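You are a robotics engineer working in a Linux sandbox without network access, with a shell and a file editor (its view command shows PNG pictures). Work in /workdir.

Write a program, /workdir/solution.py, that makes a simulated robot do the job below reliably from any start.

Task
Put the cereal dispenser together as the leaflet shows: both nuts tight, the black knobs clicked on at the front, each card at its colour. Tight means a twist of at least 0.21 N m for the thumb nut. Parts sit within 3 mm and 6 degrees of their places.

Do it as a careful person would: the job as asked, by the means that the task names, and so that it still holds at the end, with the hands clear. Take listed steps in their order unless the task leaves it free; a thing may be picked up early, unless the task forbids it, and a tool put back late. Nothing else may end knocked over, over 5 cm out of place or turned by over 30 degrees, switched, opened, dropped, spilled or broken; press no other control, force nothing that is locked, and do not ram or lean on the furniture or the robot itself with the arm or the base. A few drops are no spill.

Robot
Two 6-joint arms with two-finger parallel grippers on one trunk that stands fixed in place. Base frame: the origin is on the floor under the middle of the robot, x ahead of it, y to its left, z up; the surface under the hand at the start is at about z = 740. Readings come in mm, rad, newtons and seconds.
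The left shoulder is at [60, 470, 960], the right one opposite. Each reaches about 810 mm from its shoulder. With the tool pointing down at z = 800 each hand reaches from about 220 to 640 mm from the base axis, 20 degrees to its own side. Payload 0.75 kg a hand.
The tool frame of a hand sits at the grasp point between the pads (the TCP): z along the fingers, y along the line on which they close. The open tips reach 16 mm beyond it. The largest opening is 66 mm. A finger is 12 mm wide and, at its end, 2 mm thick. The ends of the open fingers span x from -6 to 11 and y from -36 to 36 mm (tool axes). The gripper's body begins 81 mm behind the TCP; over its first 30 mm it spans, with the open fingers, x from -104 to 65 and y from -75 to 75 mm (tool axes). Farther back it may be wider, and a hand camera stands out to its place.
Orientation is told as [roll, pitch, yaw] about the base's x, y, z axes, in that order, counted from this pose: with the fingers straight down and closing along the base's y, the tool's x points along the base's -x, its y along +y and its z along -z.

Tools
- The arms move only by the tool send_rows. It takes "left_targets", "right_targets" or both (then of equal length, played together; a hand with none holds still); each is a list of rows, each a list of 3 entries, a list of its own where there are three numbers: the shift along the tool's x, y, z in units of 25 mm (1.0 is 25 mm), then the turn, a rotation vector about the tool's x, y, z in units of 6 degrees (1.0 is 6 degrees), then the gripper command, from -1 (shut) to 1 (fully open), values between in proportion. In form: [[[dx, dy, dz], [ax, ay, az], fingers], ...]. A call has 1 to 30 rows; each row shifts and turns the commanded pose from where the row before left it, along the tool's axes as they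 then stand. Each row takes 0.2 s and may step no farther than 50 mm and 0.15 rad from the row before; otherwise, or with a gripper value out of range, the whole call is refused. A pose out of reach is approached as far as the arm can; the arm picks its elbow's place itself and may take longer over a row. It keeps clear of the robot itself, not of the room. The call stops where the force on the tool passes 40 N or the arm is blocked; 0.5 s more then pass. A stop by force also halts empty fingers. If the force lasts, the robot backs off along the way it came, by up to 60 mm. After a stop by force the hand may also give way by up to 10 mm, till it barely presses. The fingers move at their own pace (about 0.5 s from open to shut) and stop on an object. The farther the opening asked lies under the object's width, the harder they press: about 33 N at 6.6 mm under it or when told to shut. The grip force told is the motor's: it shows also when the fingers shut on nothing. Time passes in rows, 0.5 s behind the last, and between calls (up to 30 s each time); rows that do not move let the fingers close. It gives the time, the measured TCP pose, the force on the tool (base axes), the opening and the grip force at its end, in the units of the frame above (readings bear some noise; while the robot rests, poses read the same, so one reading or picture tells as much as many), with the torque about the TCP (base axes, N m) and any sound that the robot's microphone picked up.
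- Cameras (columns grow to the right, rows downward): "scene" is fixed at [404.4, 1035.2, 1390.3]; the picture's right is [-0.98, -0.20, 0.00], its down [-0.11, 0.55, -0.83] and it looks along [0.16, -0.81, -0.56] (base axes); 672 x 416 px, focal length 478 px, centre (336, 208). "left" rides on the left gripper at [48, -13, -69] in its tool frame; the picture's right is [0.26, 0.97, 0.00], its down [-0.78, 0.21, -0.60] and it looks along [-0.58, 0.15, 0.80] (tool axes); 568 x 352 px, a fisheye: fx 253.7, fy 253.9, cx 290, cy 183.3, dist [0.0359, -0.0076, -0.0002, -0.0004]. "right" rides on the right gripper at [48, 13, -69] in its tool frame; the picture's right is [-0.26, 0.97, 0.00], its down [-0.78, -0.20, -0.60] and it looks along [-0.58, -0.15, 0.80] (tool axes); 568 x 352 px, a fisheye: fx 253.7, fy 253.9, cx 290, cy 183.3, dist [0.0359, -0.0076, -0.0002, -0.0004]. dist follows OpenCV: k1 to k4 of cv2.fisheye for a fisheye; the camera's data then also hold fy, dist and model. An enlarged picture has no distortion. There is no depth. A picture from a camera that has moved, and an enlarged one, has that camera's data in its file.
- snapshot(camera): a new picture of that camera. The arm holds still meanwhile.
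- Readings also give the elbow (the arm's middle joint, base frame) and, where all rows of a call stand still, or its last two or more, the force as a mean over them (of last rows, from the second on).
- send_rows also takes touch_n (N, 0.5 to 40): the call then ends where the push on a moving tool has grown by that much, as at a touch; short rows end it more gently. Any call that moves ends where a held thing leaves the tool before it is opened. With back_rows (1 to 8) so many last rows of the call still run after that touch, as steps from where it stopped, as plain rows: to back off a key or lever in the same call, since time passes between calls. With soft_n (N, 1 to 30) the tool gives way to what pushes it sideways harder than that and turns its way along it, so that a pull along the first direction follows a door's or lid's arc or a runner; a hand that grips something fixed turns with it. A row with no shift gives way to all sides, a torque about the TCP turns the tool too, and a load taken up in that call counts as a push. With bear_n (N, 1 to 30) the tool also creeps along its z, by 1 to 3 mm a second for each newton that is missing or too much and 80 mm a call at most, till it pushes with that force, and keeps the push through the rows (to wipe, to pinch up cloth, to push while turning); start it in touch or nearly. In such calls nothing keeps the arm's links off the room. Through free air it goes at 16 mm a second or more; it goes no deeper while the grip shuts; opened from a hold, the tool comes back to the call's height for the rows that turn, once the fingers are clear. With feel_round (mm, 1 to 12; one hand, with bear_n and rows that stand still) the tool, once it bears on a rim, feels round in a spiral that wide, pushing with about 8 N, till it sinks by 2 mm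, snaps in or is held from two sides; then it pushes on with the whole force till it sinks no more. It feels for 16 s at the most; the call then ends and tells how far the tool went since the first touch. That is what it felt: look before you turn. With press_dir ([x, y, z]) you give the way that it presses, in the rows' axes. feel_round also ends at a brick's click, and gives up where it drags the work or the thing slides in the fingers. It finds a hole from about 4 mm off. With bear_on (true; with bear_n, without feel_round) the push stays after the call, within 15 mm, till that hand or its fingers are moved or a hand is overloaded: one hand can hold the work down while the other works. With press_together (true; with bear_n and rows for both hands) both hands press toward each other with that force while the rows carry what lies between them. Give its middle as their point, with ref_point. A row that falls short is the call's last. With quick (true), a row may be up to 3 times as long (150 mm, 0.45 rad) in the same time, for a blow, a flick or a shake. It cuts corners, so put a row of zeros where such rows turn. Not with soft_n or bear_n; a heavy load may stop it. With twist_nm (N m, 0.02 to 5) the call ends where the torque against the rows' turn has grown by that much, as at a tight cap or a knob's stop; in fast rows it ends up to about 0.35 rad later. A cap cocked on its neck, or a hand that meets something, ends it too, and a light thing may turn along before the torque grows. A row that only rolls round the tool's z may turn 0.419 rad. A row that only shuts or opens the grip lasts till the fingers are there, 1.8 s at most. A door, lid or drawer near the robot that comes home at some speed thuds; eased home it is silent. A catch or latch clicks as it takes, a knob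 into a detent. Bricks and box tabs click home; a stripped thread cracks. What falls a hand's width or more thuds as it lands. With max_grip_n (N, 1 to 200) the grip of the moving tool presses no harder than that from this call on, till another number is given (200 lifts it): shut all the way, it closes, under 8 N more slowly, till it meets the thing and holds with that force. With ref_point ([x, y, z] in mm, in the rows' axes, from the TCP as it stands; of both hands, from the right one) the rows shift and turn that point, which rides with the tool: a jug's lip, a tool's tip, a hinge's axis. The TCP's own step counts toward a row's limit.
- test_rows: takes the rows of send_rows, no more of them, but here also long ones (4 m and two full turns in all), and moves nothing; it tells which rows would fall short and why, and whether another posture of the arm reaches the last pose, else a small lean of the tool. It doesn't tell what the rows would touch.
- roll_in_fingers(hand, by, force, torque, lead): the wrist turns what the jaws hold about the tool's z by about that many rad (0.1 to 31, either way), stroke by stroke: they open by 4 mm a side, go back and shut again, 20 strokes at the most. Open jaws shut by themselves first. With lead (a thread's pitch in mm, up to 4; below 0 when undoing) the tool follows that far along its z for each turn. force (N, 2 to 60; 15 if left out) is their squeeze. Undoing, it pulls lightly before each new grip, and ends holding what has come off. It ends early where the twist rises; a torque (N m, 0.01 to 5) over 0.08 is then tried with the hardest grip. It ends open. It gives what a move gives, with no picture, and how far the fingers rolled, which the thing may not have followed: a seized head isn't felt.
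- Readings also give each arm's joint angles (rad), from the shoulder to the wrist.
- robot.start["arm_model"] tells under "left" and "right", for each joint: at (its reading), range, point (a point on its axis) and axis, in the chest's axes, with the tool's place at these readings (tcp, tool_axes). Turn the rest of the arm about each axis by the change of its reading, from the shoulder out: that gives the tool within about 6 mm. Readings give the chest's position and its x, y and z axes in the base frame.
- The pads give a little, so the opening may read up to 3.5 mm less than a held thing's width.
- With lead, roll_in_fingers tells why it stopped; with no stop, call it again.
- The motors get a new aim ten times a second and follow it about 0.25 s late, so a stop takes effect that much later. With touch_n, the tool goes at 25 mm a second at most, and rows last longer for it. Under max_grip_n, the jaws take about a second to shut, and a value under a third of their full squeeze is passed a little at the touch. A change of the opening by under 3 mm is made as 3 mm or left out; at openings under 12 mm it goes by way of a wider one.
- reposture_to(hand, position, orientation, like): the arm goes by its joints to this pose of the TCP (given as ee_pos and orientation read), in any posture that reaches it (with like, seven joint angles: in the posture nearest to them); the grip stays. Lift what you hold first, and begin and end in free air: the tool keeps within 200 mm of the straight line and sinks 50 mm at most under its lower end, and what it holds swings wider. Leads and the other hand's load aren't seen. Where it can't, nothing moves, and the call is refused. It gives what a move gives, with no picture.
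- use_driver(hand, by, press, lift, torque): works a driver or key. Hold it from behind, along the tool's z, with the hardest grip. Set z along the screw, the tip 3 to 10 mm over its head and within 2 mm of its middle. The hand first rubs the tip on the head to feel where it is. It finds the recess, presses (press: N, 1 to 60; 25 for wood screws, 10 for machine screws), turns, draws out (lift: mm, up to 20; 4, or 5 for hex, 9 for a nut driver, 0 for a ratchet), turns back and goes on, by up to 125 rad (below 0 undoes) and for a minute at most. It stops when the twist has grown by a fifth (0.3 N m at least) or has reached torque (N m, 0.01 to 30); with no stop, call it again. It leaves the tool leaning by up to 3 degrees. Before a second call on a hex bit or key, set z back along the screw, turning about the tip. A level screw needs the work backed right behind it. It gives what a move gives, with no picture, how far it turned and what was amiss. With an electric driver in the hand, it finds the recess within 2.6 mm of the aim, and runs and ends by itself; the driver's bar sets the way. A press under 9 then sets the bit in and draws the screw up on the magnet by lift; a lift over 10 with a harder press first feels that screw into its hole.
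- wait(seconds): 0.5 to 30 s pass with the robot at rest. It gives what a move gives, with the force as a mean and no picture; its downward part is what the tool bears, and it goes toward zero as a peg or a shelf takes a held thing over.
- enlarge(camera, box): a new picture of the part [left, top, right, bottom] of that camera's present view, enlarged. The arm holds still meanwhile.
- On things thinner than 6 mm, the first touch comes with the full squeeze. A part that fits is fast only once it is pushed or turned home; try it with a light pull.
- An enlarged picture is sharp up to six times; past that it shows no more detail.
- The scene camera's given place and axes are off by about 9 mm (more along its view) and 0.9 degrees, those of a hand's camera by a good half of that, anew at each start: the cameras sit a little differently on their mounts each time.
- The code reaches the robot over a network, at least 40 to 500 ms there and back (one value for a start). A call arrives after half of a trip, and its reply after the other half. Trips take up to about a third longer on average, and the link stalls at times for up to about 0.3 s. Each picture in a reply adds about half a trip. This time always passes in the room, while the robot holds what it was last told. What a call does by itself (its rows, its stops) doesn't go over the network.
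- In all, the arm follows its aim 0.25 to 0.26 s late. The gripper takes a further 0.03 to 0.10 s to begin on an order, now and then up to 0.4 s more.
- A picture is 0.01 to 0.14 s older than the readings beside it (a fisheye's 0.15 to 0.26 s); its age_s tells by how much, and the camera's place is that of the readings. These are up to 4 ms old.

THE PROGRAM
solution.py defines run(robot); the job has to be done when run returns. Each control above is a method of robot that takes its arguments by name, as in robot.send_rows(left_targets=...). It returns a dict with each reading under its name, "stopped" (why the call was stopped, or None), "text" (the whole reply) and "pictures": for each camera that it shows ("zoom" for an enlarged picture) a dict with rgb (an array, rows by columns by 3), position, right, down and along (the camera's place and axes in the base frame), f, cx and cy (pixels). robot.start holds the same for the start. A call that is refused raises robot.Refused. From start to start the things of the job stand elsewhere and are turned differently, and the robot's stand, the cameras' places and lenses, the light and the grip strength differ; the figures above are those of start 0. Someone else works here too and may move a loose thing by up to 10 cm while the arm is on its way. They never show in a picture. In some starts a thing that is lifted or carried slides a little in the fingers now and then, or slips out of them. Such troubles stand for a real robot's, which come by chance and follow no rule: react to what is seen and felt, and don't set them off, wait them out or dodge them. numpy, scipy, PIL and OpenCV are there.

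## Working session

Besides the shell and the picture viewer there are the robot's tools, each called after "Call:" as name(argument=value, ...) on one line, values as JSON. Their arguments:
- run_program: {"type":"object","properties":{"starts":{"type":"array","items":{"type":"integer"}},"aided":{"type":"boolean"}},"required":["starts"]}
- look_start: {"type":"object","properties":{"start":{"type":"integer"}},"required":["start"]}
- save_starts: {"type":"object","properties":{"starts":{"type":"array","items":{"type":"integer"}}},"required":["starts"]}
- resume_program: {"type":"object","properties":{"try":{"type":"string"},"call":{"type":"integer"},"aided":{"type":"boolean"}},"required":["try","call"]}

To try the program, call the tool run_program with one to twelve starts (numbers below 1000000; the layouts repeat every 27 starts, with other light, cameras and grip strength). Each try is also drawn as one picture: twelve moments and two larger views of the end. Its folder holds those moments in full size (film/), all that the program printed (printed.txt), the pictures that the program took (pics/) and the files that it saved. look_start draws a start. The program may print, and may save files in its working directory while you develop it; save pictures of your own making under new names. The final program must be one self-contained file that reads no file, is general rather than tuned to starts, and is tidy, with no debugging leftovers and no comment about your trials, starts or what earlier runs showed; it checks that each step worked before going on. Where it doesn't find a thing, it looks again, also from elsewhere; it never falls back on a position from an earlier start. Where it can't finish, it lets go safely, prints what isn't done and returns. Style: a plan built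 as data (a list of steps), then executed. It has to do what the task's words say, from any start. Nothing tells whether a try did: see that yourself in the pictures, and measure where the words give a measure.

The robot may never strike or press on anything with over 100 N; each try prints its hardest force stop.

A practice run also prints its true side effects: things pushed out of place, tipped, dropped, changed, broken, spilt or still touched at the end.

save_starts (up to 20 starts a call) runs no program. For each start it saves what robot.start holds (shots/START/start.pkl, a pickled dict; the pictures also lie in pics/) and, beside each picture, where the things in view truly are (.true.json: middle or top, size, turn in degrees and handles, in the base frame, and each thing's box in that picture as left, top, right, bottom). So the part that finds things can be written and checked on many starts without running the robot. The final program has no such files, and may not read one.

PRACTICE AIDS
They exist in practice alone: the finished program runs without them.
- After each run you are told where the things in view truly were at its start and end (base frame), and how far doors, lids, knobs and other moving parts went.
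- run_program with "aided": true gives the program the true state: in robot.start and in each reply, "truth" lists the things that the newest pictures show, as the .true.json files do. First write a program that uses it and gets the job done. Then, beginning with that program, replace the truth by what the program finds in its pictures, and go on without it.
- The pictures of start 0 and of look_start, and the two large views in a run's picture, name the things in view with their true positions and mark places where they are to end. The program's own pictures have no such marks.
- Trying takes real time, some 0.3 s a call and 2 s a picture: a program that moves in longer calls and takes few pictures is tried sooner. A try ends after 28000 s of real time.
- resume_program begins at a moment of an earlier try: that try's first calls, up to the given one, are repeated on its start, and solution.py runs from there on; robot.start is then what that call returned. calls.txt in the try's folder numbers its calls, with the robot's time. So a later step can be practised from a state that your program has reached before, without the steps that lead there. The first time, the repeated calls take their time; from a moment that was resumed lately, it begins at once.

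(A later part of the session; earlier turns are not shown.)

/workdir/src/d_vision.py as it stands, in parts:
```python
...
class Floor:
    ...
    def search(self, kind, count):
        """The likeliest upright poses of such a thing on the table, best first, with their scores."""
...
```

View /workdir/runs/044_start81/v1264_stand.jpg

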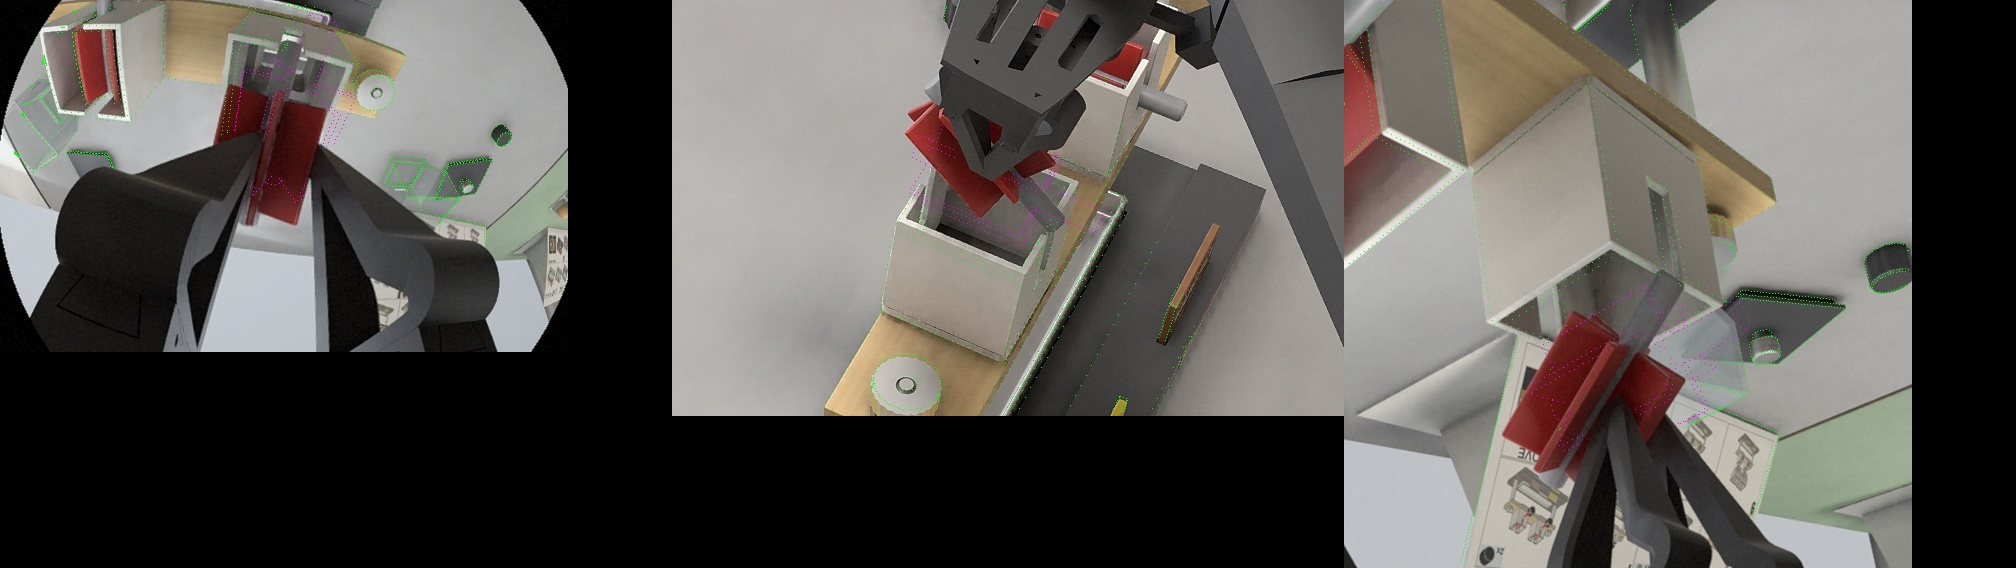

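View /workdir/runs/044_start81/v1223_stand.jpg

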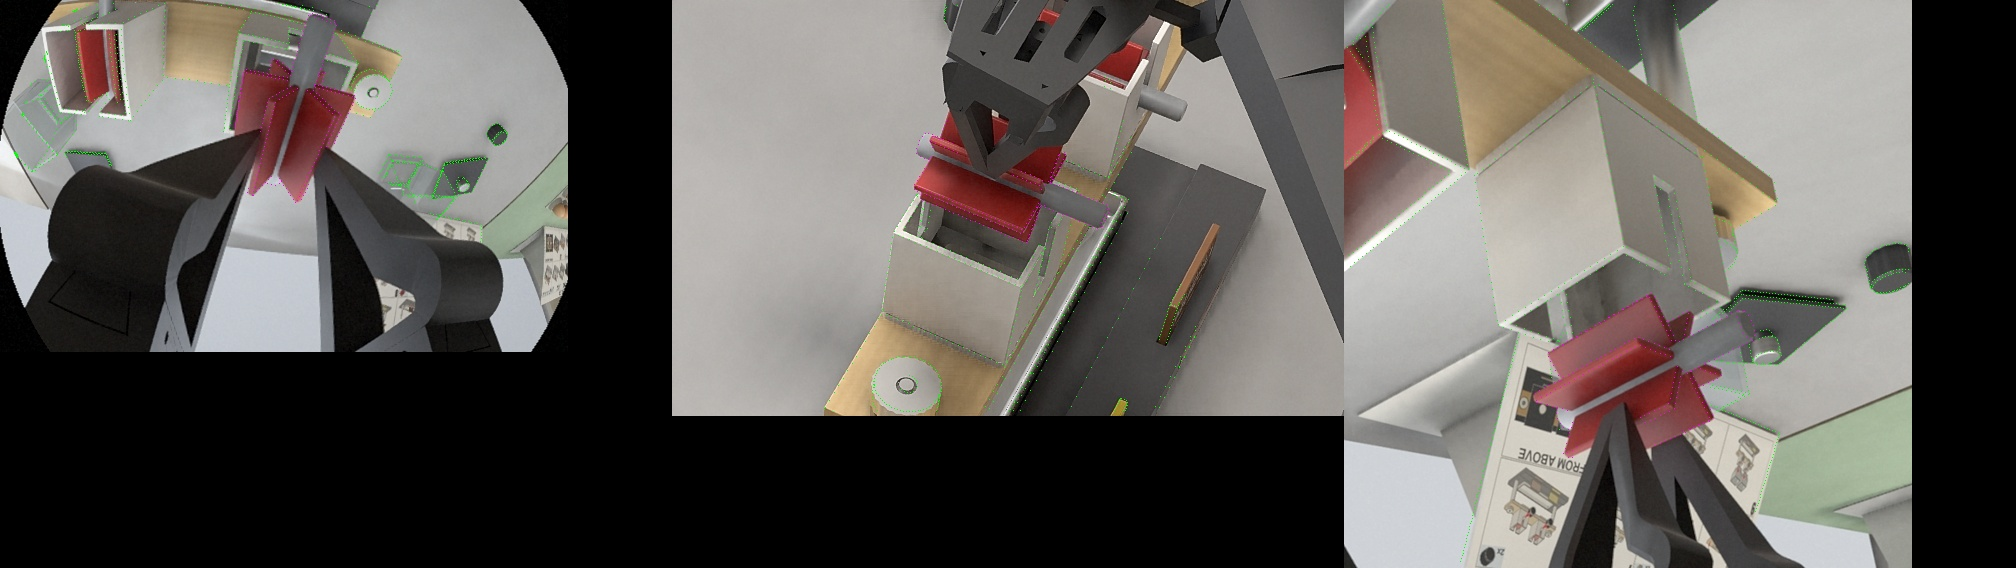

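```bash
cd /workdir; cat src/i_grips.py; cat src/g_room.py
```

```text
# ------------------------------------------------------------------------------------------------
# Grips and seats, and the choice of a hand and a grip that serve both to take a part and to put it.
# ------------------------------------------------------------------------------------------------

PAD = np.array([2.0, 0.0, 10.0])        # where the pads press, in the tool's frame
CENTRED = PAD * [0, 1, 1]               # the same on the axis that the wrist rolls about
QUARTERS = np.arange(4) * math.pi / 2
ALL_ROUND = np.arange(24) * math.pi / 12
TILTS = (0, 10, 20, 30, 40, 50, 60, 70, -15, -30)
SKEWS = (0, -12, 12, -24, 24)


@dataclass(eq=False)
class Grip:
    pose: np.ndarray        # the tool in the frame of the thing, once it is held
    before: np.ndarray      # the same before the fingers close; they turn a light thing to suit them
    width: float
    opening: float
    lift: float             # how far the hand has to rise to be well over the thing
    tilt: float
    cost: float


def pinches(kind, point, yaws, width, opening, tilts=TILTS, skews=(0,), cost=0.0, pad=PAD):
    """Grips at a point of the thing, leaning in these directions, that the fingers can come down to."""
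    for yaw, tilt, skew_by in itertools.product(yaws, tilts, skews):
        held, before = (pose(point - R @ pad, R) for R in (aimed(yaw + s * DEG, tilt * DEG) for s in (0, skew_by)))
        fingers = apply(before, jaws_shape(opening).skin(7))
        fingers = fingers[fingers[:, 2] < kind.shape.bounds[1][2]]
        if all(kind.shape.distance(fingers + up * UP).min() > 1 for up in (0, 10, 25, 40, 55)):
            lift = kind.shape.bounds[1][2] - fingers[:, 2].min() + 25
            yield Grip(held, before, width, opening, lift, tilt,
                       cost + (tilt / 35) ** 2 + 0.4 * (tilt < 0) + abs(skew_by) / 6)


def wall_pinches(kind, half, z, offsets, cost):
    for yaw, side, offset in itertools.product(QUARTERS, (-1, 1), offsets):
        yield from pinches(kind, rz(yaw) @ [offset, side * half, z], [yaw], 3, 24, skews=SKEWS, cost=cost + abs(offset) / 20)


def toppled_grips(kind):
    lengthwise, crosswise, tilts = QUARTERS[::2], QUARTERS[1::2], (0, 20, 30, 40, 50, 60, -20, -30, -40, -50)
    ways = {
        ("nut", True): [((0, -3.4, 14), crosswise, 28, 44), ((0, 0, 17), lengthwise, 14.8, 30)],
        ("nut", False): [((0, 0, 9.5), ALL_ROUND, 28, 44)],
        ("knob", True): [((0, -2, 17), crosswise, 32.4, 48), ((0, 0, 20), lengthwise, 22, 38)],
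        ("knob", False): [((0, 0, 12), ALL_ROUND, 32.4, 48)],
        ("chute", True): [((0, -12, 43), crosswise, 58, WIDE)],
        ("hopper", True): [(apply(kind.step, (x, -22, 89)), crosswise, 3, 24) for x in (-46.5, 46.5)],
    }[kind.name, bool(kind.period)]
    return [grip for way in ways for grip in pinches(kind, *way, tilts, SKEWS if way[2] < 5 else (0,))]


@functools.lru_cache(None)
def grips(kind):
    lengthwise, crosswise = QUARTERS[::2], QUARTERS[1::2]
    if kind.after:
        return toppled_grips(kind)
    ways = {
        STAND: [pinches(kind, (k * POST, AXIS, z), ALL_ROUND, 15.5, 48, tilts, pad=PAD * [0.5, 0, 0] - depth * UP)
                for k in (-1, 1) for z, depth, tilts in ((46, 6, (40, 50)), (62, 6, (60, 70)))],
        PAN: [pinches(kind, (0, 0, 16), lengthwise, 55, WIDE)],
        BRIDGE: [pinches(kind, (0, 0, 9), lengthwise, 59, WIDE)],
        CARD: [pinches(kind, (0, 0, 32), lengthwise, 4, 20)],
        NUT: [pinches(kind, (0, 0, 10.5), ALL_ROUND, 28, 44, (0, 20, 40, 55), pad=CENTRED)],
        CHUTE: [pinches(kind, (0, 0, 62), crosswise, 58, WIDE), pinches(kind, (0, 0, 42), lengthwise, 58, WIDE, cost=0.5),
                wall_pinches(kind, 27.5, 76, (0, 13), 1.5),
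                *[pinches(kind, rz(yaw) @ [-15, 0, 72], [yaw], 58, WIDE, (40, 50, 60, 70), cost=1.0) for yaw in QUARTERS]],
        WHEEL: [pinches(kind, (0, PADDLES, 37.5), crosswise, 24.6, 34)],
        KNOB: [pinches(kind, (0, 0, 14), ALL_ROUND, 32.4, 48, (0, 15, 30, 45, 60), pad=CENTRED)],
        HOPPER: [wall_pinches(kind, 46.5, 88, (0, -18), 0.0)],
        LID: [pinches(kind, (0, 0, 25), ALL_ROUND, 23.6, 40, pad=CENTRED)],
    }
    found = [grip for way in ways[kind] for grip in way]
    return [grip for grip in found if not (kind is CHUTE and grip.width < 5 and abs(apply(grip.pose, PAD)[0]) < 10)]


@dataclass(eq=False)
class Seat:
    base: Thing | None      # what the part sits on; None for the table
    local: np.ndarray       # where, in the frame of the base
    depth: float = 0.0      # how far out of its seat the part is when it first meets the base
    play: float = 1.0
    short: float = 0.0      # how far from home the part may be let go, as the fingers can't follow it all the way

    @property
    def T(self):
        return self.local if self.base is None else self.base.T @ self.local

    def turned(self, turn):
        return replace(self, local=self.local @ pose(R=rz(turn)))

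    def variants(self, kind):
        period = kind.period or math.pi / 6
        return [self.turned(k * period) for k in range(round(2 * math.pi / period))]

    @property
    def inward(self):
        return -self.T[:3, 2]

    def out(self, by):
        """The part's pose when it is that far out of its seat."""
        return self.T @ pose((0, 0, by))


def strain(arm, poses, room=None, opening=WIDE):
    """How awkward it is for the arm to take these poses in turn; None if it can't, or has no room at the first."""
    path = []
    for T in poses:
        path.append(arm.solve(T, SPARE))
        if path[-1] is None or np.abs(path[-1] - path[max(0, len(path) - 2)]).max() > 0.9:
            return None
    if room and not room.clear(path[0], opening):
        return None
    path = np.abs(path)
    excess = np.maximum(0, [0.95 - path[:, 2].min(), 0.6 - path[:, 4].min(), path[:, [3, 5]].max() - 2.4])
    return float((excess ** 2).sum() / 0.12 + 0.3 * path[0, 5])


def taking(arm, T, grip, room=None):
    """The strain of taking a thing that stands at T."""
    heights = 0, -5, grip.lift / 2, grip.lift + 8
    return strain(arm, (shifted(T @ grip.before, up * UP) for up in heights), room, grip.opening)


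def putting(arm, seat, grip, room=None):
    """The strain of putting a thing into its seat, and of drawing the hand away."""
    lift = max(seat.depth + 22, grip.lift)
    return strain(arm, (seat.out(by) @ grip.pose for by in (0, -6, lift / 2, lift + 8)), room, grip.opening)


def cheapest(ways):
    return sorted(ways, key=lambda way: way[0])


@contextlib.contextmanager
def supposing(thing, T):
    """Within this, the thing counts as standing at T."""
    before, thing.parent, thing.local = (thing.parent, thing.local), None, T
    try:
        yield
    finally:
        thing.parent, thing.local = before


def dislike(thing, arm, grip):
    """The cost of a hold, which is greater if one like it has failed."""
    return grip.cost + sum(1.0 * (grip.tilt == before.tilt) + 0.7 * (apart(grip.pose, before.pose)[1] < 0.6)
                           for other, before in thing.failed if other is arm)


def each_hold(w, thing, gone=()):
    """The ways of taking the thing where it is, as (cost, arm, grip)."""
    for arm in w.arms:
        room = Room(w, arm, [thing, thing.seat and thing.seat.base], gone, True)
        for grip in grips(thing.kind):
            if (cost := taking(arm, thing.T, grip, room)) is not None:
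                yield dislike(thing, arm, grip) + cost, arm, grip


def holds(w, thing):
    return [(0.0, thing.parent, thing.grip)] if thing.parent in w.arms else cheapest(each_hold(w, thing))


def easy_holds(w, thing):
    """The ways of taking the thing that might be had if it stood elsewhere."""
    return cheapest((dislike(thing, arm, grip), arm, grip) for grip in grips(thing.kind) for arm in w.arms if grip.cost < 2.2)


def can_take(w, thing, gone=()):
    return thing.parent in w.arms or any(each_hold(w, thing, gone))


def loose_near(w, thing, within):
    """The parts that stand on the table near the thing, nearest first."""
    gaps = {t: gap(t.footprint, thing.footprint) for t in w.things
            if t is not thing and t.parent is None and t.kind not in (STAND, RACK, LEAFLET)}
    return sorted((t for t in gaps if gaps[t] < within), key=gaps.get)


def seating_ways(w, thing, ways, seat):
    """Those of these holds that also serve the seat, as (cost, arm, grip, seat), cheapest first."""
    rooms = {arm: Room(w, arm, [seat.base], [thing], True) for arm in w.arms}
    if seat.base:
        ways = [way for way in ways if abs(way[2].tilt) <= {NUT: 0, WHEEL: 50}.get(thing.kind, 90)]
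    if thing.kind is KNOB and seat.base:        # the nearer hand has to hold against it from behind
        ways = [way for way in ways if way[1] is not w.nearer(seat.T[:3, 3])]
    return cheapest((cost + more, arm, grip, variant) for variant in seat.variants(thing.kind) for cost, arm, grip in ways
                    if (more := putting(arm, variant, grip, rooms[arm])) is not None)


def free_places(w, thing, keep_out, lesser):
    """Poses on the table, clear of the other things but the lesser ones, and of these polygons.

    Each row tells how roomy the place is, its x, y and yaw, and as bits which lesser things are in it."""
    grid = Grid(4.0)
    table, free = grid.paint(np.zeros(grid.size, np.uint8), w.table, 1), np.ones(grid.size, np.uint8)
    for polygon in [t.footprint for t in w.things if t not in (thing, *lesser) and t.parent not in w.arms] + list(keep_out):
        grid.paint(free, polygon, 0)
    clearance = cv2.distanceTransform(free, cv2.DIST_L2, 3) * grid.cell * table
    taken, disc = np.zeros(grid.size, np.int32), cv2.getStructuringElement(cv2.MORPH_ELLIPSE, (9, 9))
    for k, other in enumerate(lesser):
        taken |= cv2.dilate(grid.paint(np.zeros_like(free), other.footprint, 1), disc).astype(np.int32) << k
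    corners = thing.kind.footprint(np.eye(4))
    rim = np.vstack([np.linspace(a, b, 12) for a, b in zip(corners, np.roll(corners, 1, 0))])
    centres = np.mgrid[240:700:12, -680:680:12].reshape(2, -1).T
    centres = centres[grid.read(clearance, centres) > 20]
    places = []
    for yaw in ALL_ROUND:
        points = centres[:, None] + np.vstack([rim, rim / 2]) @ rz(yaw)[:2, :2].T
        room = grid.read(clearance, points).min(1)
        bits = np.bitwise_or.reduce(grid.read(taken, points), axis=1)
        places.append(np.c_[room, centres, np.full(len(room), yaw), bits][room >= 14])
    return np.vstack(places)


def hinders(w, thing, T, gone):
    """Whether the thing, standing at T, would keep the hands from a neighbour, or the built dispenser from it."""
    built = Thing(BUILT)
    built.local = on_table(*HOME) @ pose((0, AXIS, 0))
    with supposing(thing, T):
        w.things.append(built)
        shut_in = not can_take(w, thing, [*w.of(STAND), *gone])
        w.things.remove(built)
        return shut_in or any(not can_take(w, t, gone) and can_take(w, t, [thing, *gone])
                              for t in loose_near(w, thing, 110) if t not in gone)


def way_aside(w, thing, ways, keep_out=(), onward=None, lesser=()):
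    """A hold and a place on the table where the thing is easy to take: (cost, arm, grip, spot, things to move first).

    If onward holds are given, the thing has to be easy to take there in one of them."""
    room = functools.cache(lambda arm, gone: Room(w, arm, gone=[thing, *gone], alone=True))
    ways = ways[:40]
    if not ways or onward == []:
        return None
    places = free_places(w, thing, keep_out, lesser)
    costs = (norm(places[:, 1:3] - thing.T[:2, 3], axis=1) / 300 + np.maximum(0, 50 - places[:, 0]) / 15
             + np.maximum(0, 230 + thing.kind.shape.radius - places[:, 1]) / 25 + 4.0 * np.bitwise_count(places[:, 4].astype(int)))
    for users in filter(None, (ways, onward)):
        reach = np.min([norm(places[:, 1:3] - arm.shoulder[:2], axis=1) for arm in {way[1] for way in users}], 0)
        costs += np.maximum(0, np.abs(reach - 420) - 110) / 40
    found = []
    for k in np.argsort(costs + 1.5 * np.random.default_rng(0).random(len(costs)))[:2500]:
        spot = Seat(None, on_table(*places[k, 1:4]))
        gone = tuple(other for i, other in enumerate(lesser) if int(places[k, 4]) >> i & 1)
        there = next(((cost + more, arm, grip) for cost, arm, grip in ways
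                      if (more := putting(arm, spot, grip, room(arm, gone))) is not None), None)
        if there:
            again = next((cost + more for cost, arm, grip, *_ in onward[:60]
                          if (more := taking(arm, spot.T, grip, room(arm, gone))) is not None), None) if onward else 0
            if again is not None:
                found.append((costs[k] + there[0] + again, *there[1:], spot, gone))
        if len(found) >= 50:
            break
    found = cheapest(found)
    return next((way for way in found if not hinders(w, thing, way[3].T, way[4])), found[0] if found else None)


def way_toward(w, thing, ways, seat):
    """A way aside to where the thing can be taken in a grip that serves the seat."""
    return way_aside(w, thing, ways, onward=seating_ways(w, thing, easy_holds(w, thing), seat))


def righting(kind, ways):
    """Those holds on a toppled part with which it can be turned a step toward upright: (cost, arm, grip, grip after that)."""
    palm, found = np.vstack(palm_shape(1).hulls), []
    for cost, arm, grip in ways:
        for spin in [0] if kind.period else math.atan2(*grip.pose[1::-1, 1]) + QUARTERS[::2]:
            T = inv(pose(R=rz(spin)) @ kind.step) @ grip.pose
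            if apply(T, palm)[:, 2].min() > 4 and abs(T[2, 1]) < 0.1:
                found.append((cost, arm, grip, replace(grip, pose=T, lift=kind.after.shape.middle[2] + 30)))
    return found
# ------------------------------------------------------------------------------------------------
# Clearance and travel. The room is a map of heights, so the way straight up from a clear pose is clear.
# ------------------------------------------------------------------------------------------------

LEEWAY = 55.0       # what the arms keep between them
TALLEST = 98.0      # of the loose things, any of which may have been moved unseen


class Trouble(Exception):
    """A step went wrong in a way that trying it again may mend."""


class Grid:
    """Square cells over all of the table."""
    CORNER, EXTENT = np.array([0.0, -900.0]), np.array([1080.0, 1800.0])

    def __init__(self, cell):
        self.cell, self.size = cell, np.rint(self.EXTENT / cell).astype(int)

    def cells(self, points):
        return np.clip(np.rint((points[..., :2] - self.CORNER) / self.cell).astype(np.int32), 0, self.size - 1)

    def read(self, image, points):
        cells = self.cells(points)
        return image[..., cells[..., 0], cells[..., 1]]

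    def paint(self, image, points, value):
        """Fill the points' convex hull."""
        return cv2.fillConvexPoly(image, cv2.convexHull(self.cells(points)[:, ::-1].astype(np.int32)), value)


class Room:
    GRID = Grid(3.0)

    def __init__(self, w, arm, touched=(), gone=(), alone=False):
        """The room as this arm finds it, or would without the other. Its fingers may meet the touched things."""
        self.arm, self.other = arm, []
        other = w.other(arm)
        if not alone:
            self.expect(other, other.q)
        gone = [*gone, arm.held, other.held]
        self.loose = cv2.dilate(self.heights(w.bodies(gone)), cv2.getStructuringElement(cv2.MORPH_ELLIPSE, (9, 9)))
        self.tight = cv2.dilate(self.heights(w.bodies([*gone, *touched])), np.ones((3, 3), np.uint8))

    def expect(self, other, q):
        """Also keep clear of the other arm at these joint readings."""
        self.other += other.bodies(q, other.width)
        if other.held:
            self.other.append((other.held.kind.shape, other.tool(q) @ other.held.local))

    def heights(self, bodies):
        top = np.full(self.GRID.size, TABLE, np.float32)
        for hull in sorted((apply(T, h) for shape, T in bodies for h in shape.hulls), key=lambda h: h[:, 2].max()):
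            self.GRID.paint(top, hull, float(hull[:, 2].max()))
        top[:61] = TABLE + 95       # the robot's own stand, and the arm's foot on it
        return self.GRID.paint(top, circle(self.arm.shoulder, 90), TABLE + 170)

    def above(self, heights, points):
        return float((points[:, 2] - self.GRID.read(heights, points)).min())

    def points(self, q, width):
        """Points on the fingers, on the palm and forearm, and on the load."""
        jaws, palm, _, _, forearm = self.arm.bodies(q, width)
        held = self.arm.held
        return (apply(jaws[1], jaws[0].skin(7)), np.vstack([apply(T, shape.skin(22)) for shape, T in (palm, forearm)]),
                apply(jaws[1] @ held.local, held.kind.shape.skin(14)) if held else np.zeros((0, 3)))

    def leeway(self, q, width):
        """How far the arm is from the other one, at least; up to 100."""
        fingers, rest, load = self.points(q, width)
        points = np.vstack([fingers[::4], rest, load])
        distances = [100.0]
        for shape, T in self.other:
            near = points[norm(points - apply(T, shape.middle), axis=1) < shape.radius + 100]
            distances += [float(shape.distance(apply(inv(T), near)).min())] if len(near) else []
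        return min(distances)

    def clear(self, q, width, travelling=False):
        """Whether the arm is clear of the things; when travelling, well clear, with its load."""
        fingers, rest, load = self.points(q, width)
        if travelling:
            points = np.vstack([rest, fingers[::2], load])
            return points[:, 2].min() >= TABLE + TALLEST + 10 and self.above(self.loose, points) >= 16
        return self.above(self.tight, fingers) >= 0.5 and self.above(self.loose, rest) >= 4

    def passable(self, a, b, width, leeway):
        count = 2 + int(np.abs((b - a) * [1, 1, 1, 0.5, 0.5, 0.35]).max() / 0.035)
        path = [a + (b - a) * k / (count - 1) for k in sorted(range(count), key=lambda k: (k % 4 != 2, k))]
        return all(self.clear(q, width, True) and self.leeway(q, width) >= leeway for q in path)


def rising(arm, q, height):
    """Joint readings on the way up from q; where the arm can't go straight up, the hand draws back too."""
    path, T = [q], arm.tool(q)
    inward = unit((arm.shoulder - T[:3, 3]) * [1, 1, 0])
    for _ in range(round(height / 15)):
        for back in (0, 5, 12, 25):
            step = arm.solve(shifted(T, 15 * UP + back * inward), SPARE * (len(path) > 4))
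            if step is not None and np.abs(step - path[-1]).max() < 0.5:
                break
        else:
            step = path[-1] - [0, 0.03, 0, 0, 0, 0]
        path.append(step)
        T = arm.tool(step)
    return path


def route(w, arm, goal, width, leeway=LEEWAY):
    """A clear way for the arm to the goal's joint readings: up, across and down."""
    room = Room(w, arm)
    if room.leeway(goal, width) < leeway:
        return None
    leeway = min(leeway, room.leeway(arm.q, width)) - 4
    ends = [rising(arm, q, 330) for q in (arm.q, goal)]
    lowest = [next((k for k, q in enumerate(path) if room.clear(q, width, True)), None) for path in ends]
    if None in lowest:
        return None
    home = arm.solve(parked(arm))
    for extra, detour in itertools.product((0, 2, 4, 7, 10, 14, 19), (False, True)):
        up, down = (path[:max(k, min(k + extra, extra + 2)) + 1] for path, k in zip(ends, lowest))
        across = [up[-1], down[-1]]
        if detour:
            if extra < 7:
                continue
            across[1:1] = [np.r_[q[0], home[1:3], q[3:]] for q in across]
        if (all(room.passable(a, b, width, leeway) for a, b in zip(across, across[1:]))
                and all(room.leeway(q, width) >= leeway for q in up + down)):
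            return up[1:] + across[1:-1] + down[::-1]
    return None


def parked(arm):
    return pose((300, arm.shoulder[1], 1050), aimed(0))


def move(arm, path, speed, **how):
    """Follow the path, and raise Trouble if the robot stops short."""
    if path is None:
        raise Trouble("a pose is out of reach")
    stopped = arm.follow(path, speed, **how)
    if stopped:
        raise Trouble(f"the {arm.side} arm stopped: {stopped}")


def travel(w, arm, T, opening=None, leeway=LEEWAY):
    """Take the tool to T over all things, sending the other arm out of the way if need be."""
    goal = arm.solve(T)
    if goal is None:
        raise Trouble("a pose is out of reach")
    if np.abs(goal - arm.q).max() < 0.02 and opening in (None, arm.opening):
        return
    width = max(arm.width, opening or 0)
    if arm.lost:
        room, path = Room(w, arm), rising(arm, arm.q, 330)
        free = next((k for k, q in enumerate(path) if room.clear(q, width, True)), 4)
        move(arm, path[1:free + 3], 100, learn=False)
        arm.restate()
    path = route(w, arm, goal, width, leeway)
    other = w.other(arm)
    if path is None and apart(other.T, parked(other))[0] > 30 and apart(T, parked(arm))[0] > 1:
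        travel(w, other, parked(other))
        path = route(w, arm, goal, width, leeway)
    if path is None:
        raise Trouble("no clear way was found")
    if opening is not None and opening != arm.opening and len(path) > 5 and arm.T[2, 3] < TABLE + 290:
        move(arm, path[:4], 200, learn=False)
        path = path[4:]
    move(arm, path, 220 if arm.held else 300, opening=opening)


def make_room(w, arm, path):
    """Send the other arm away if it is near where this one is to go."""
    room, other = Room(w, arm), w.other(arm)
    if min(room.leeway(q, WIDE) for q in path) < LEEWAY:
        travel(w, other, parked(other))


def slide(arm, T, speed=60.0, **how):
    """Take the tool straight to T."""
    move(arm, arm.line(arm.q, T), speed, **how)


def gazing(arm, eye, point):
    """The tool's pose at which its camera is at the eye and has the point in the clear."""
    ray = np.asarray(point, float) - eye
    R = aimed(math.atan2(ray[1], ray[0]) + 8 * DEG * arm.sign, angle_between(ray, -UP) - 17 * DEG)
    return pose(eye - R @ arm.camera.local[:3, 3], R)
```

```bash
cd /workdir; cat src/k_stand.py src/l_nuts.py src/m_knobs.py
```

```text
# ------------------------------------------------------------------------------------------------
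# Bringing the stand within reach of both hands. It is too heavy to lift, so it is drawn by its posts.
# ------------------------------------------------------------------------------------------------

HOME = np.array([430.0, 0.0, -math.pi / 2])      # x, y and yaw
HOME_PLAY = np.array([14.0, 18.0, 4 * DEG])
TRAIL = 230.0       # how far behind the drawn post the stand pivots


def post_of(states, k):
    """Where a post is, for stands at (x, y, yaw), as complex numbers."""
    return states[..., 0] + 1j * states[..., 1] + np.exp(1j * states[..., 2]) * (k * POST + 1j * AXIS)


def trailing(states, k, goals, steps):
    """The stand's (x, y, yaw) while a post is drawn straight to each goal, and the angle to the pull at first."""
    start = post_of(states, k)[..., None]
    way, share = goals[..., None] - start, np.linspace(0, 1, steps)
    first = wrap(states[..., 2:] + (k < 0) * math.pi - np.angle(way))
    yaw = states[..., 2:] + 2 * np.arctan(np.tan(first / 2) * np.exp(-np.abs(way) * share / TRAIL)) - first
    centre = start + way * share - np.exp(1j * yaw) * (k * POST + 1j * AXIS)
    return np.stack([centre.real, centre.imag, yaw], -1), np.abs(first[..., 0])


def from_home(states):
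    return np.abs(np.concatenate([states[..., :2] - HOME[:2], wrap(states[..., 2:] - HOME[2])], -1)) / HOME_PLAY


class Obstacles:
    """Which things, as bits, a stand at some (x, y, yaw) would come near. Bit 0 is for the table's edge."""
    GRID, TURNS = Grid(5.0), 60

    def __init__(self, w, stand, things):
        blank = np.zeros(self.GRID.size, np.int32)
        self.bits = np.array([self.GRID.paint(blank + 1, w.table, 0)] * self.TURNS)
        margins = [np.clip(gap(stand.footprint, thing.footprint) - 8, -4, 18) for thing in things]
        edges = [np.array(side) for side in zip(w.table, np.roll(w.table, 1, 0))]
        nearby = [(edge, -30, 1) for edge in edges] + [(t.footprint, m, 2 << k) for k, (t, m) in enumerate(zip(things, margins))]
        for turn, bits in enumerate(self.bits):
            for polygon, margin, bit in nearby:
                corners = rect(143 + margin, 65 + margin, 0) @ rz(turn * math.pi / self.TURNS).T
                bits |= self.GRID.paint(blank.copy(), (polygon[:, None] + corners[:, :2]).reshape(-1, 2), bit)

    def __call__(self, states):
        cells = self.GRID.cells(states)
        return self.bits[np.rint(states[..., 2] / math.pi * self.TURNS).astype(int) % self.TURNS, cells[..., 0], cells[..., 1]]


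def frees(w, stand, state, things):
    """Whether these things could be taken with the stand at this (x, y, yaw)."""
    with supposing(stand, on_table(*state)):
        return all(can_take(w, thing) for thing in things)


def plan_drags(w, stand, fixed, ruled_out, hemmed=()):
    """Drags that bring the stand home with little to clear away: (post, states on the way, things in the way), or None.

    The first frees the things that are hemmed in, and is unlike those ruled out, which are given as (post, last state)."""
    things = [thing for thing in w.things if thing is not stand and thing.parent is None]
    obstacles = Obstacles(w, stand, things)
    barred, at_first = (1 + sum(2 << k for k, thing in enumerate(things) if thing in some) for some in (fixed, hemmed))
    shoulders = np.array([complex(*arm.shoulder[:2]) for arm in w.arms])
    steps = (np.array([50, 100, 170])[:, None] * np.exp(2j * math.pi * np.arange(16) / 16)).ravel()
    beside_home = (np.array([-8, 0, 25])[:, None] + 1j * np.array([0, -12, 12, -28, 28, -50, 50, -80, 80, -120, 120])).ravel()
    states, costs, plans = np.array([[*stand.T[:2, 3], yaw_of(stand.T)]]), np.zeros(1), [[]]
    met, best = obstacles(HOME[None]) & ~barred, (math.inf, None)
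    for depth in range(9):
        options = []
        for k in (-1, 1):
            posts = post_of(states, k)[:, None]
            goals = np.hstack([posts + steps, posts * 0 + post_of(HOME, k) + beside_home])
            paths, angles = trailing(states[:, None], k, goals, 14)
            far = np.maximum(np.abs(goals[..., None] - shoulders), np.abs(posts[..., None] - shoulders)).min(-1)
            bits = np.bitwise_or.reduce(obstacles(paths[:, :, 1:]), axis=2)
            turns, lengths = np.abs(paths[:, :, -1, 2] - paths[:, :, 0, 2]), np.abs(goals - posts)
            good = (far < 705) & (bits & barred == 0) & (turns < 1.1) & (lengths > 8) & ((angles < 2.0) | (lengths < 40))
            for post, state in ruled_out if depth == 0 else ():
                good &= (post != k) | (np.abs(np.angle((goals - posts) * np.conj(post_of(state, k) - posts))) > 0.6)
            if hemmed and depth == 0:
                good &= bits & at_first == 0
                good[good] = [frees(w, stand, path[-1], hemmed) for path in paths[good]]
            cost = costs[:, None] + 1 + lengths / 400 + np.maximum(0, far - 640) / 100 + np.maximum(0, angles - 1.7)
            options.append((np.nonzero(good)[0], np.full(good.sum(), k), paths[good], bits[good], cost[good]))
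        source, post, paths, bits, cost = (np.concatenate(column) for column in zip(*options))
        ends, met_now = paths[:, -1], met[source] | bits
        total = cost + 2.0 * np.bitwise_count(met_now)
        miss = from_home(ends).max(1)
        left = sum(np.abs(post_of(ends, k) - post_of(HOME, k)) for k in (-1, 1)) / 150 + np.abs(wrap(ends[:, 2] - HOME[2]))
        order = np.argsort(total + np.where(miss < 0.75, 0.3 * miss, 1 + left))
        order = order[np.sort(np.unique(np.rint(ends[order] / [14, 14, 0.1]), axis=0, return_index=True)[1])][:300]
        plans = [plans[source[i]] + [(post[i], paths[i], bits[i])] for i in order]
        states, costs, met = ends[order], cost[order], met_now[order]
        arrived = [(total[i] + 0.3 * miss[i], plan) for i, plan in zip(order, plans) if miss[i] < 0.75]
        best = min([best] + arrived, key=lambda option: option[0])
        if not len(order) or total[order].min() + 1 > best[0]:
            break
    return best[1] and [(k, path, [thing for i, thing in enumerate(things) if bits & (2 << i)]) for k, path, bits in best[1]]


def way_to_drag(w, stand, k, states, gone=()):
    """How a hand can draw the stand by a post through these (x, y, yaw), or some: (arm, grip, path), or None."""
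    poses, options = [on_table(*state) for state in states], []
    rooms = {arm: Room(w, arm, gone=[stand, *gone], alone=True) for arm in w.arms}
    for cost, arm, grip in each_hold(w, stand, gone):
        if apply(grip.pose, PAD)[0] * k > 0:
            path = [arm.solve(shifted(T @ grip.pose, 2 * UP), SPARE) for T in poses]
            count = next((i for i, q in enumerate(path) if q is None or np.abs(q - path[max(0, i - 1)]).max() > 0.5
                          or (i % 2 and not rooms[arm].clear(q, grip.opening))), len(path))
            last = taking(arm, poses[count - 1], grip) if count > 3 else None
            if last is not None:
                ends = [T @ grip.pose for T in (poses[0], poses[count - 1])]
                across = unit(ends[1][:3, 3] - ends[0][:3, 3]) @ ends[0][:3, 1]      # a pull along the fingers may slip
                options.append((cost + last + len(path) - count - 3 * abs(across), arm, grip, path[:count]))
    return cheapest(options)[0][1:] if options else None


def make_way(w, stand, k, states, swept):
    """Set aside a thing that keeps the hands from this drag. Tells whether that could be done."""
    for thing in loose_near(w, stand, 200):
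        if way := way_to_drag(w, stand, k, states, [thing]):
            points = np.vstack([part for q in way[2] for part in Room(w, way[0]).points(q, WIDE)])
            if set_aside(w, thing, [*swept, points[points[:, 2] < TABLE + TALLEST + 10, :2]]):
                return True
    return False


def drag(w, stand, arm, grip, path):
    """Take hold of a post and draw the stand along the path."""
    make_room(w, arm, path[::3] + path[-1:])
    approach(w, arm, stand, grip)
    note("drag", arm.side, len(path), grip.tilt, arm.tool(path[0])[:2, 3].round(), arm.tool(path[-1])[:2, 3].round())  #dbg
    length = apart(arm.tool(path[0]), arm.tool(path[-1]))[0]
    lag = np.zeros(3)
    for piece in np.array_split(path[1:], min(len(path) - 1, 1 + length // 30)) + [path[-1:]]:
        ahead = [arm.solve(shifted(arm.tool(q), lag)) for q in piece]
        if any(q is None for q in ahead) or arm.follow(ahead, 50, learn=False, start=arm.goal) or not holding(arm, grip):
            break
        lag = np.clip(lag + 0.8 * (arm.tool(piece[-1]) - arm.T)[:3, 3] * [1, 1, 0], -25, 25)
        note("  dragging", (twist_of(arm.T @ inv(arm.tool(piece[-1])), arm.T[:3, 3]) * [1, 1, 1, 57, 57, 57]).round(1), lag.round(), arm.force, arm.width)  #dbg
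    slipped = 0.0 if holding(arm, grip) else 35.0
    arm.follow([arm.q], 30, learn=False, start=arm.goal)
    T = arm.T @ inv(grip.pose)
    T = blend(T, stand.T, min(0.7, slipped / (1 + apart(T, stand.T)[0])))
    arm.grip(grip.opening)
    note("  let go", (twist_of(arm.T @ inv(T @ grip.pose), arm.T[:3, 3]) * [1, 1, 1, 57, 57, 57]).round(1))  #dbg
    w.rest(stand, T, 6 + slipped / 3, 0.5)
    w.loosen(stand, 0, 5 * ON_TABLE[1], stand.T @ pose(apply(grip.pose, PAD) * [1, 1, 0]))
    slide(arm, shifted(arm.T, grip.lift * UP), 80, learn=False)
    if observe(w, [stand], stand.middle, 190, [None, arm], starts=64)[0][0] < 0.45:
        find_again(w, stand)
    note("dragged to", stand.T[:2, 3], round(yaw_of(stand.T) / DEG, 1), "hand said", T[:2, 3], round(yaw_of(T) / DEG, 1))  #dbg


def bring_stand(w):
    stand = w.of(STAND)[0]
    fixed, stuck, ruled_out = w.of(LEAFLET) + w.of(RACK), [], []
    for _ in range(40):
        held = [arm.held for arm in w.arms if arm.held]
        if from_home(np.array([*stand.T[:2, 3], yaw_of(stand.T)])).max() < 1:
            return
        drags = plan_drags(w, stand, fixed + stuck, ruled_out) or plan_drags(w, stand, fixed, ruled_out, stuck)
        if not drags:
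            raise Trouble("no way was found to bring the stand within reach")
        note("drags", *[(int(k), (path[-1] * [1, 1, 57]).round(), [t.kind.name for t in things]) for k, path, things in drags])  #dbg
        k, states, in_the_way = drags[0]
        swept = [[apply(on_table(*state), rect(143 + more, 65 + more, 0))[:, :2] for _, path, _ in drags for state in path[1:]]
                 for more in (15, 8)]
        if held or in_the_way:
            thing = max(held or in_the_way, key=lambda thing: thing.kind.shape.radius)
            if not (free_up(w, thing, swept[0]) and any(set_aside(w, thing, polygons) for polygons in swept)):
                stuck.append(thing)
        elif way := way_to_drag(w, stand, k, states):
            drag(w, stand, *way)
            stuck, ruled_out = [thing for thing in stuck if not can_take(w, thing)], []
        elif not make_way(w, stand, k, states, swept[0]):
            ruled_out.append((k, states[-1]))
    raise Trouble("the stand didn't get to its place")
# ------------------------------------------------------------------------------------------------
# Screwing a thumb nut down, stroke by stroke, and measuring the twist that it ends with.
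# ------------------------------------------------------------------------------------------------

STROKE = 7 * math.pi / 8        # how far the wrist rolls either way from its middle
FREE_RUN = 2 * math.pi * THREAD / PITCH - 1.6       # how far a nut is sure to turn before it meets the bridge
TWIST = 0.28        # N m, beyond the wrist's own friction


def round_nut(nut, yaw):
    """The tool's pose with the nut between the pads."""
    R = nut.parent.T[:3, :3] @ aimed(yaw - yaw_of(nut.parent.T))
    return pose(apply(nut.T, (0, 0, 10)) - R @ CENTRED, R)


def take_hold(w, arm, nut):
    """With the open fingers round the nut, wind the wrist back, centre it anew and grip."""
    arm.jog(np.zeros(6), learn=False)
    arm.roll(-STROKE - arm.sign * arm.aim[5], 0.41)
    w.loosen(nut.parent, ON_TABLE[0], 0.4 * ON_TABLE[1])
    if max(observe(w, [nut.parent, *w.of(BRIDGE), nut], nut.middle, 45, [arm, None])[0][1:]) < 0.35:
        raise Trouble("the nut was not seen on its stud")
    T = round_nut(nut, yaw_of(arm.T @ pose(R=DOWN)))
    miss = twist_of(inv(T) @ arm.T, CENTRED)
    if norm(miss[:2]) > 1 or abs(miss[2]) > 1.5 or norm(miss[3:5]) > 1.3 * DEG:
        arm.poise(T, CENTRED, 5, tolerance=0.6, tries=4)
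        arm.lower(arm.T[2, 3] - T[2, 3])
    if not 24 < arm.grip(0) < 30:
        raise Trouble("the fingers missed the nut")
    arm.lower(0.6)
    note("hold nut", (twist_of(inv(T) @ arm.T, CENTRED) * [1, 1, 1, 57, 57, 57]).round(1), arm.width, arm.squeeze, "turned", round(nut.turned, 2))  #dbg


def stroke(arm, nut, felt):
    """Turn the nut on till the stroke ends, it is tight or the fingers slip. Gives the most twist that it took.

    Near the end it goes in small steps, and the torques felt after them are added to the list."""
    start, twist, biting = arm.T, 0.0, 0
    while (left := STROKE - arm.sign * arm.aim[5]) > 0.05:
        before, step = arm.q[5], min(left, max(0.07, FREE_RUN - nut.turned))
        stopped = arm.roll(step, 0.3, **({"twist_nm": 0.22} if step > 0.3 else {}))
        turn = min(arm.sign * (arm.q[5] - before), FREE_RUN + 1.6 - nut.turned)
        nut.turned, nut.local = nut.turned + turn, nut.local @ pose((0, 0, -PITCH * turn / 2 / math.pi))
        if step < 0.1:
            felt.append(-arm.torque @ arm.T[:3, 2])
            twist = max(twist, felt[-1] - np.clip(np.median(felt[:9]), 0.05, 0.16))
            biting += twist > 0.1
        note("twist", round(step, 2), round(nut.turned, 2), round(-arm.torque @ arm.T[:3, 2], 2), round(twist, 2), arm.width, (twist_of(inv(start) @ arm.T, CENTRED)[:3]).round(1), level=2)  #dbg
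        if stopped or twist >= TWIST or biting > 9 or norm((arm.T - start)[:2, 3]) > 3.5 or arm.width < 24:
            break
    return twist


def tighten(w, nut):
    """Screw down a nut that sits on its stud. Gives the twist that it was left with."""
    arm = w.nearer(nut.middle)
    poses = [shifted(round_nut(nut, yaw), 30 * UP) for yaw in ALL_ROUND]
    reached = [(q, T) for T in poses if (q := arm.solve(T, SPARE)) is not None]
    if not reached:
        raise Trouble("the nut is out of reach")
    make_room(w, arm, [q for q, _ in reached[::2]])
    T = min(reached, key=lambda way: abs(arm.sign * way[0][5] + 2.4))[1]
    travel(w, arm, T, 44)
    w.loosen(nut.parent, ON_TABLE[0], 0.4 * ON_TABLE[1])
    observe(w, [nut.parent, *w.of(BRIDGE), nut], nut.middle, 70, [arm, None])
    slide(arm, shifted(round_nut(nut, yaw_of(T @ pose(R=DOWN))), 4 * UP), 50)
    twist, felt = 0.0, []
    for _ in range(12):
        take_hold(w, arm, nut)
        twist = max(twist, stroke(arm, nut, felt))
        arm.grip(44)
        note("stroke", round(twist, 2), round(nut.turned, 2))  #dbg
        if twist >= TWIST:
            break
    slide(arm, shifted(arm.T, 35 * UP), 70, learn=False)
    w.loosen(nut.parent, 2 * ON_TABLE[0], ON_TABLE[1])
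    if twist < TWIST - 0.04:
        raise Trouble("the nut is not tight")
    return twist
# ------------------------------------------------------------------------------------------------
# Clicking a knob on: one hand slips it onto the shaft, the other holds against the shaft's far end.
# ------------------------------------------------------------------------------------------------

STIFFNESS = np.array([160, 600, 450, 150, 200, 60]) * 1e3       # of the joints, in N mm per rad
SHAFT = 81.0


def slip_on(w, arm, seat, cameras):
    """Bring the knob up to spots ever farther round the shaft's end, till it slips on."""
    knob, heard = arm.held, arm.snaps
    for k, spot in enumerate(spots(12, 0.8)):
        if k % 3 == 0:
            line_up(w, arm, seat, cameras, seat.depth + 9)
        T = holding_at(knob, seat, seat.depth + 4, spot)
        slide(arm, T, 25)
        arm.settle(T, 0.6, knob.local[:3, 3], 3)
        note("before", spot, (offset(knob, seat) * [1, 1, 1, 57, 57, 57]).round(2))  #dbg
        out = push_in(arm, seat, spot, 4)
        if arm.snaps > heard or (out < 6 and check_fit(w, arm, seat, cameras)[2] < 7):
            return
        draw_off(arm, seat)
    raise Trouble("the knob didn't go onto its shaft")


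def draw_off(arm, seat):
    slide(arm, holding_at(arm.held, seat, seat.depth + 11, offset(arm.held, seat)[:2]), 40, learn=False)


def backed_off(T, seat, by):
    """The pose of the propping tool that far from the shaft's end, and drawn back along its fingers."""
    return shifted(T, by * unit(seat.inward - T[:3, 2]))


def propping(room, seat):
    """The easiest pose of the tool at which the shut fingers meet the far end of the knob's shaft, or None."""
    arm, end = room.arm, seat.out(SOCKET - SHAFT)[:3, 3]
    corners, ways = np.vstack(jaws_shape(0).hulls), []
    for swing, tilt, roll in itertools.product((14, 18, 23, 30, 40, 55), (90, 80, 70, 60, 45), ALL_ROUND):
        R = aimed(math.atan2(*seat.inward[1::-1]) + arm.sign * (90 + swing) * DEG, tilt * DEG) @ rz(roll)
        first = corners[np.argmin(corners @ R.T @ seat.inward)]
        T = pose(end - R @ first, R)
        cost = first[2] > 15 and strain(arm, [backed_off(T, seat, back) for back in (18, 0, 30)], room, 0)
        if cost and room.leeway(arm.solve(T), 0) > 35:
            ways.append((cost + 2 * (1 + R[:, 2] @ seat.inward), T))
    return cheapest(ways)[0][1] if ways else None


def clear_behind(w, seat):
    """Set aside what would keep a hand from the far end of the knob's shaft."""
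    arm, near = w.nearer(seat.T[:3, 3]), loose_near(w, w.of(STAND)[0], 250)[:5]
    for group in (group for count in range(3) for group in itertools.combinations(near, count)):
        T = propping(Room(w, arm, gone=group, alone=True), seat)
        if T is not None:
            for thing in group:
                empty_hands(w)
                set_aside(w, thing, [circle(apply(T, (0, 0, -100)), 190)[:, :2]])
            return


def prop(w, arm, seat):
    """Set the shut fingers against the far end of the shaft."""
    T = propping(Room(w, arm), seat)
    if T is None:
        raise Trouble("no hand gets behind the wheel")
    local = inv(seat.T) @ T
    arm.grip(0)
    move(arm, route(w, arm, arm.solve(backed_off(seat.T @ local, seat, 30)), 0, 30), 220)
    observe(w, [*w.of(STAND), seat.base], seat.base.middle, 70, [arm, None])
    slide(arm, backed_off(seat.T @ local, seat, 12), 40)
    near = seat.out(-7) @ local
    if arm.solve(near) is not None:
        slide(arm, near, 30)
        arm.settle(near, 1.0, tries=2)
    slide(arm, seat.T @ local, 25, learn=False)


def press_together(w, pushes):
    """Press with both hands, each its own way, harder and harder till a snap is heard. Tells whether one was."""
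    starts, heard = {arm: arm.q for arm in pushes}, sum(arm.snaps for arm in pushes)
    yielding = {arm: arm.slopes(apply(arm.T, PAD))[:3, :6].T @ way / STIFFNESS for arm, way in pushes.items()}

    def slack():
        return {arm: arm.q + arm.lead(arm.q, np.zeros(6)) for arm in pushes}

    def send(aims, count):
        reply = w.robot.send_rows(**{f"{arm.side}_targets": arm.rows(np.linspace(arm.aim, aim, count + 1)[1:], arm.opening)
                                     for arm, aim in aims.items()})
        for arm in pushes:
            arm.read(reply)
            arm.way, arm.goal = np.zeros(6), arm.q
            if reply["stopped"]:
                arm.lose_aim()
        return reply["stopped"]

    aims = slack()
    for _ in range(13):
        aims = {arm: aims[arm] + 3 * yielding[arm] + 0.6 * (starts[arm] - arm.q) * (np.arange(6) > 0) for arm in pushes}
        stopped = send(aims, 2)
        note("press", *[f"{arm.side} aim {(1000 * (arm.aim - arm.q)).round()} dx {(arm.T - arm.tool(starts[arm]))[:3, 3].round(1)} F {arm.force}" for arm in pushes], level=2)  #dbg
        if stopped or sum(arm.snaps for arm in pushes) > heard:
            break
    note("pressed", _, stopped)  #dbg
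    send(slack(), 6)
    return sum(arm.snaps for arm in pushes) > heard


def press_home(w, arm, seat):
    """Have the other hand hold against the shaft while the knob is pressed on."""
    helper = w.other(arm)
    prop(w, helper, seat)
    clicked = any(press_together(w, {arm: seat.inward, helper: -seat.inward}) for _ in range(3))
    slide(helper, backed_off(helper.T, seat, 25), 50, learn=False)
    if not clicked:
        raise Trouble("the knob didn't click")


def click_on(w, arm, seat):
    """Click the knob in the hand onto its shaft, and leave the wheel in the middle of its chute."""
    knob, cameras, heard = arm.held, bring_over(w, arm, seat), arm.snaps
    try:
        slip_on(w, arm, seat, cameras)
        if arm.snaps == heard:
            press_home(w, arm, seat)
    except Trouble:
        if arm.snaps == heard:
            draw_off(arm, seat)
            raise
    with contextlib.suppress(Trouble):
        check_fit(w, arm, seat, cameras)
        arm.settle(holding_at(knob, seat, 0), 0.8, knob.local[:3, 3], 2)
        note("centred", (offset(knob, seat) * [1, 1, 1, 57, 57, 57]).round(2))  #dbg
    let_go(w, arm, seat)
    confirm(w, arm, knob, cameras)
```

```bash
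cd /workdir; cat dev/ed.py; python3 - <<'EOF'
import re,glob,numpy as np,collections
D=collections.defaultdict(list)
for f in glob.glob('/workdir/runs/044*/log.txt')+glob.glob('/workdir/runs/037*/log.txt'):
    for l in open(f):
        m=re.search(r'in hand (\w+) \[(.*?)\] \[(.*?)\]',l)
        if m:
            v=np.array(m[2].split(),float); D[m[1]].append((np.linalg.norm(v[:3]),np.linalg.norm(v[3:]),float(m[3].split()[-1]),f.split('/')[-2]+l.split()[0]))
for k,v in D.items():
    a=np.array([x[:3] for x in v]); print(k,len(a),np.percentile(a[:,0],[50,90,99,100]).round(1),np.percentile(a[:,1],[50,90,99,100]).round(1),np.percentile(a[:,2],[0,2,10,50]).round(2),[x[3] for x in v if x[0]>8 or x[1]>10][:8])
EOF
```

```text
def sub(f,a,b,n=1):
    f='/workdir/src/'+[x for x in __import__('os').listdir('/workdir/src') if x.startswith(f+'_')][0] if len(f)==1 else f
    s=open(f).read(); assert a in s,(f,a); open(f,'w').write(s.replace(a,b) if n==0 else s.replace(a,b,n))
def between(f,a,b,new):
    f='/workdir/src/'+[x for x in __import__('os').listdir('/workdir/src') if x.startswith(f+'_')][0] if len(f)==1 else f
    s=open(f).read(); i=s.index(a); j=s.index(b,i) if b else len(s); open(f,'w').write(s[:i]+new+s[j:])
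bridge 151 [1.1 2.7 6.5 7.1] [0.3 0.6 0.8 0.8] [0.6  0.63 0.66 0.71] []
pan 174 [ 2.3  7.5  8.6 11.6] [0.8 2.1 3.9 5.2] [0.28 0.44 0.49 0.56] ['044_start81[506', '044_start81[510', '044_start81[520', '044_start81[533', '044_start81[547', '044_start81[551', '044_start81[570', '044_start81[581']
card 205 [1.5 3.4 5.2 5.6] [0.6 1.3 2.5 3.6] [0.51 0.54 0.57 0.64] []
nut 229 [1.2 3.  5.1 5.7] [3.3 6.  7.4 8.8] [0.41 0.44 0.48 0.59] []
chute 228 [ 1.2  2.4  5.8 21.6] [ 0.4  0.9  6.1 19.4] [0.07 0.12 0.53 0.6 ] ['044_start71[837', '044_start73[904']
wheel 247 [1.1 2.3 3.8 8.9] [ 1.2  4.5  7.9 15.3] [0.1  0.24 0.41 0.5 ] ['044_start81[1361', '044_start81[1365']
knob 249 [1.3 2.6 5.3 5.7] [1.  2.3 5.4 9.6] [0.37 0.45 0.48 0.53] []
hopper 200 [ 1.7  4.6  5.8 12.6] [0.8 1.6 4.1 5.9] [0.17 0.38 0.41 0.5 ] ['044_start76[1116', '044_start76[1129']
lid 187 [1.2 3.9 7.1 7.3] [0.5 1.5 2.4 3.1] [0.27 0.4  0.52 0.61] []
```

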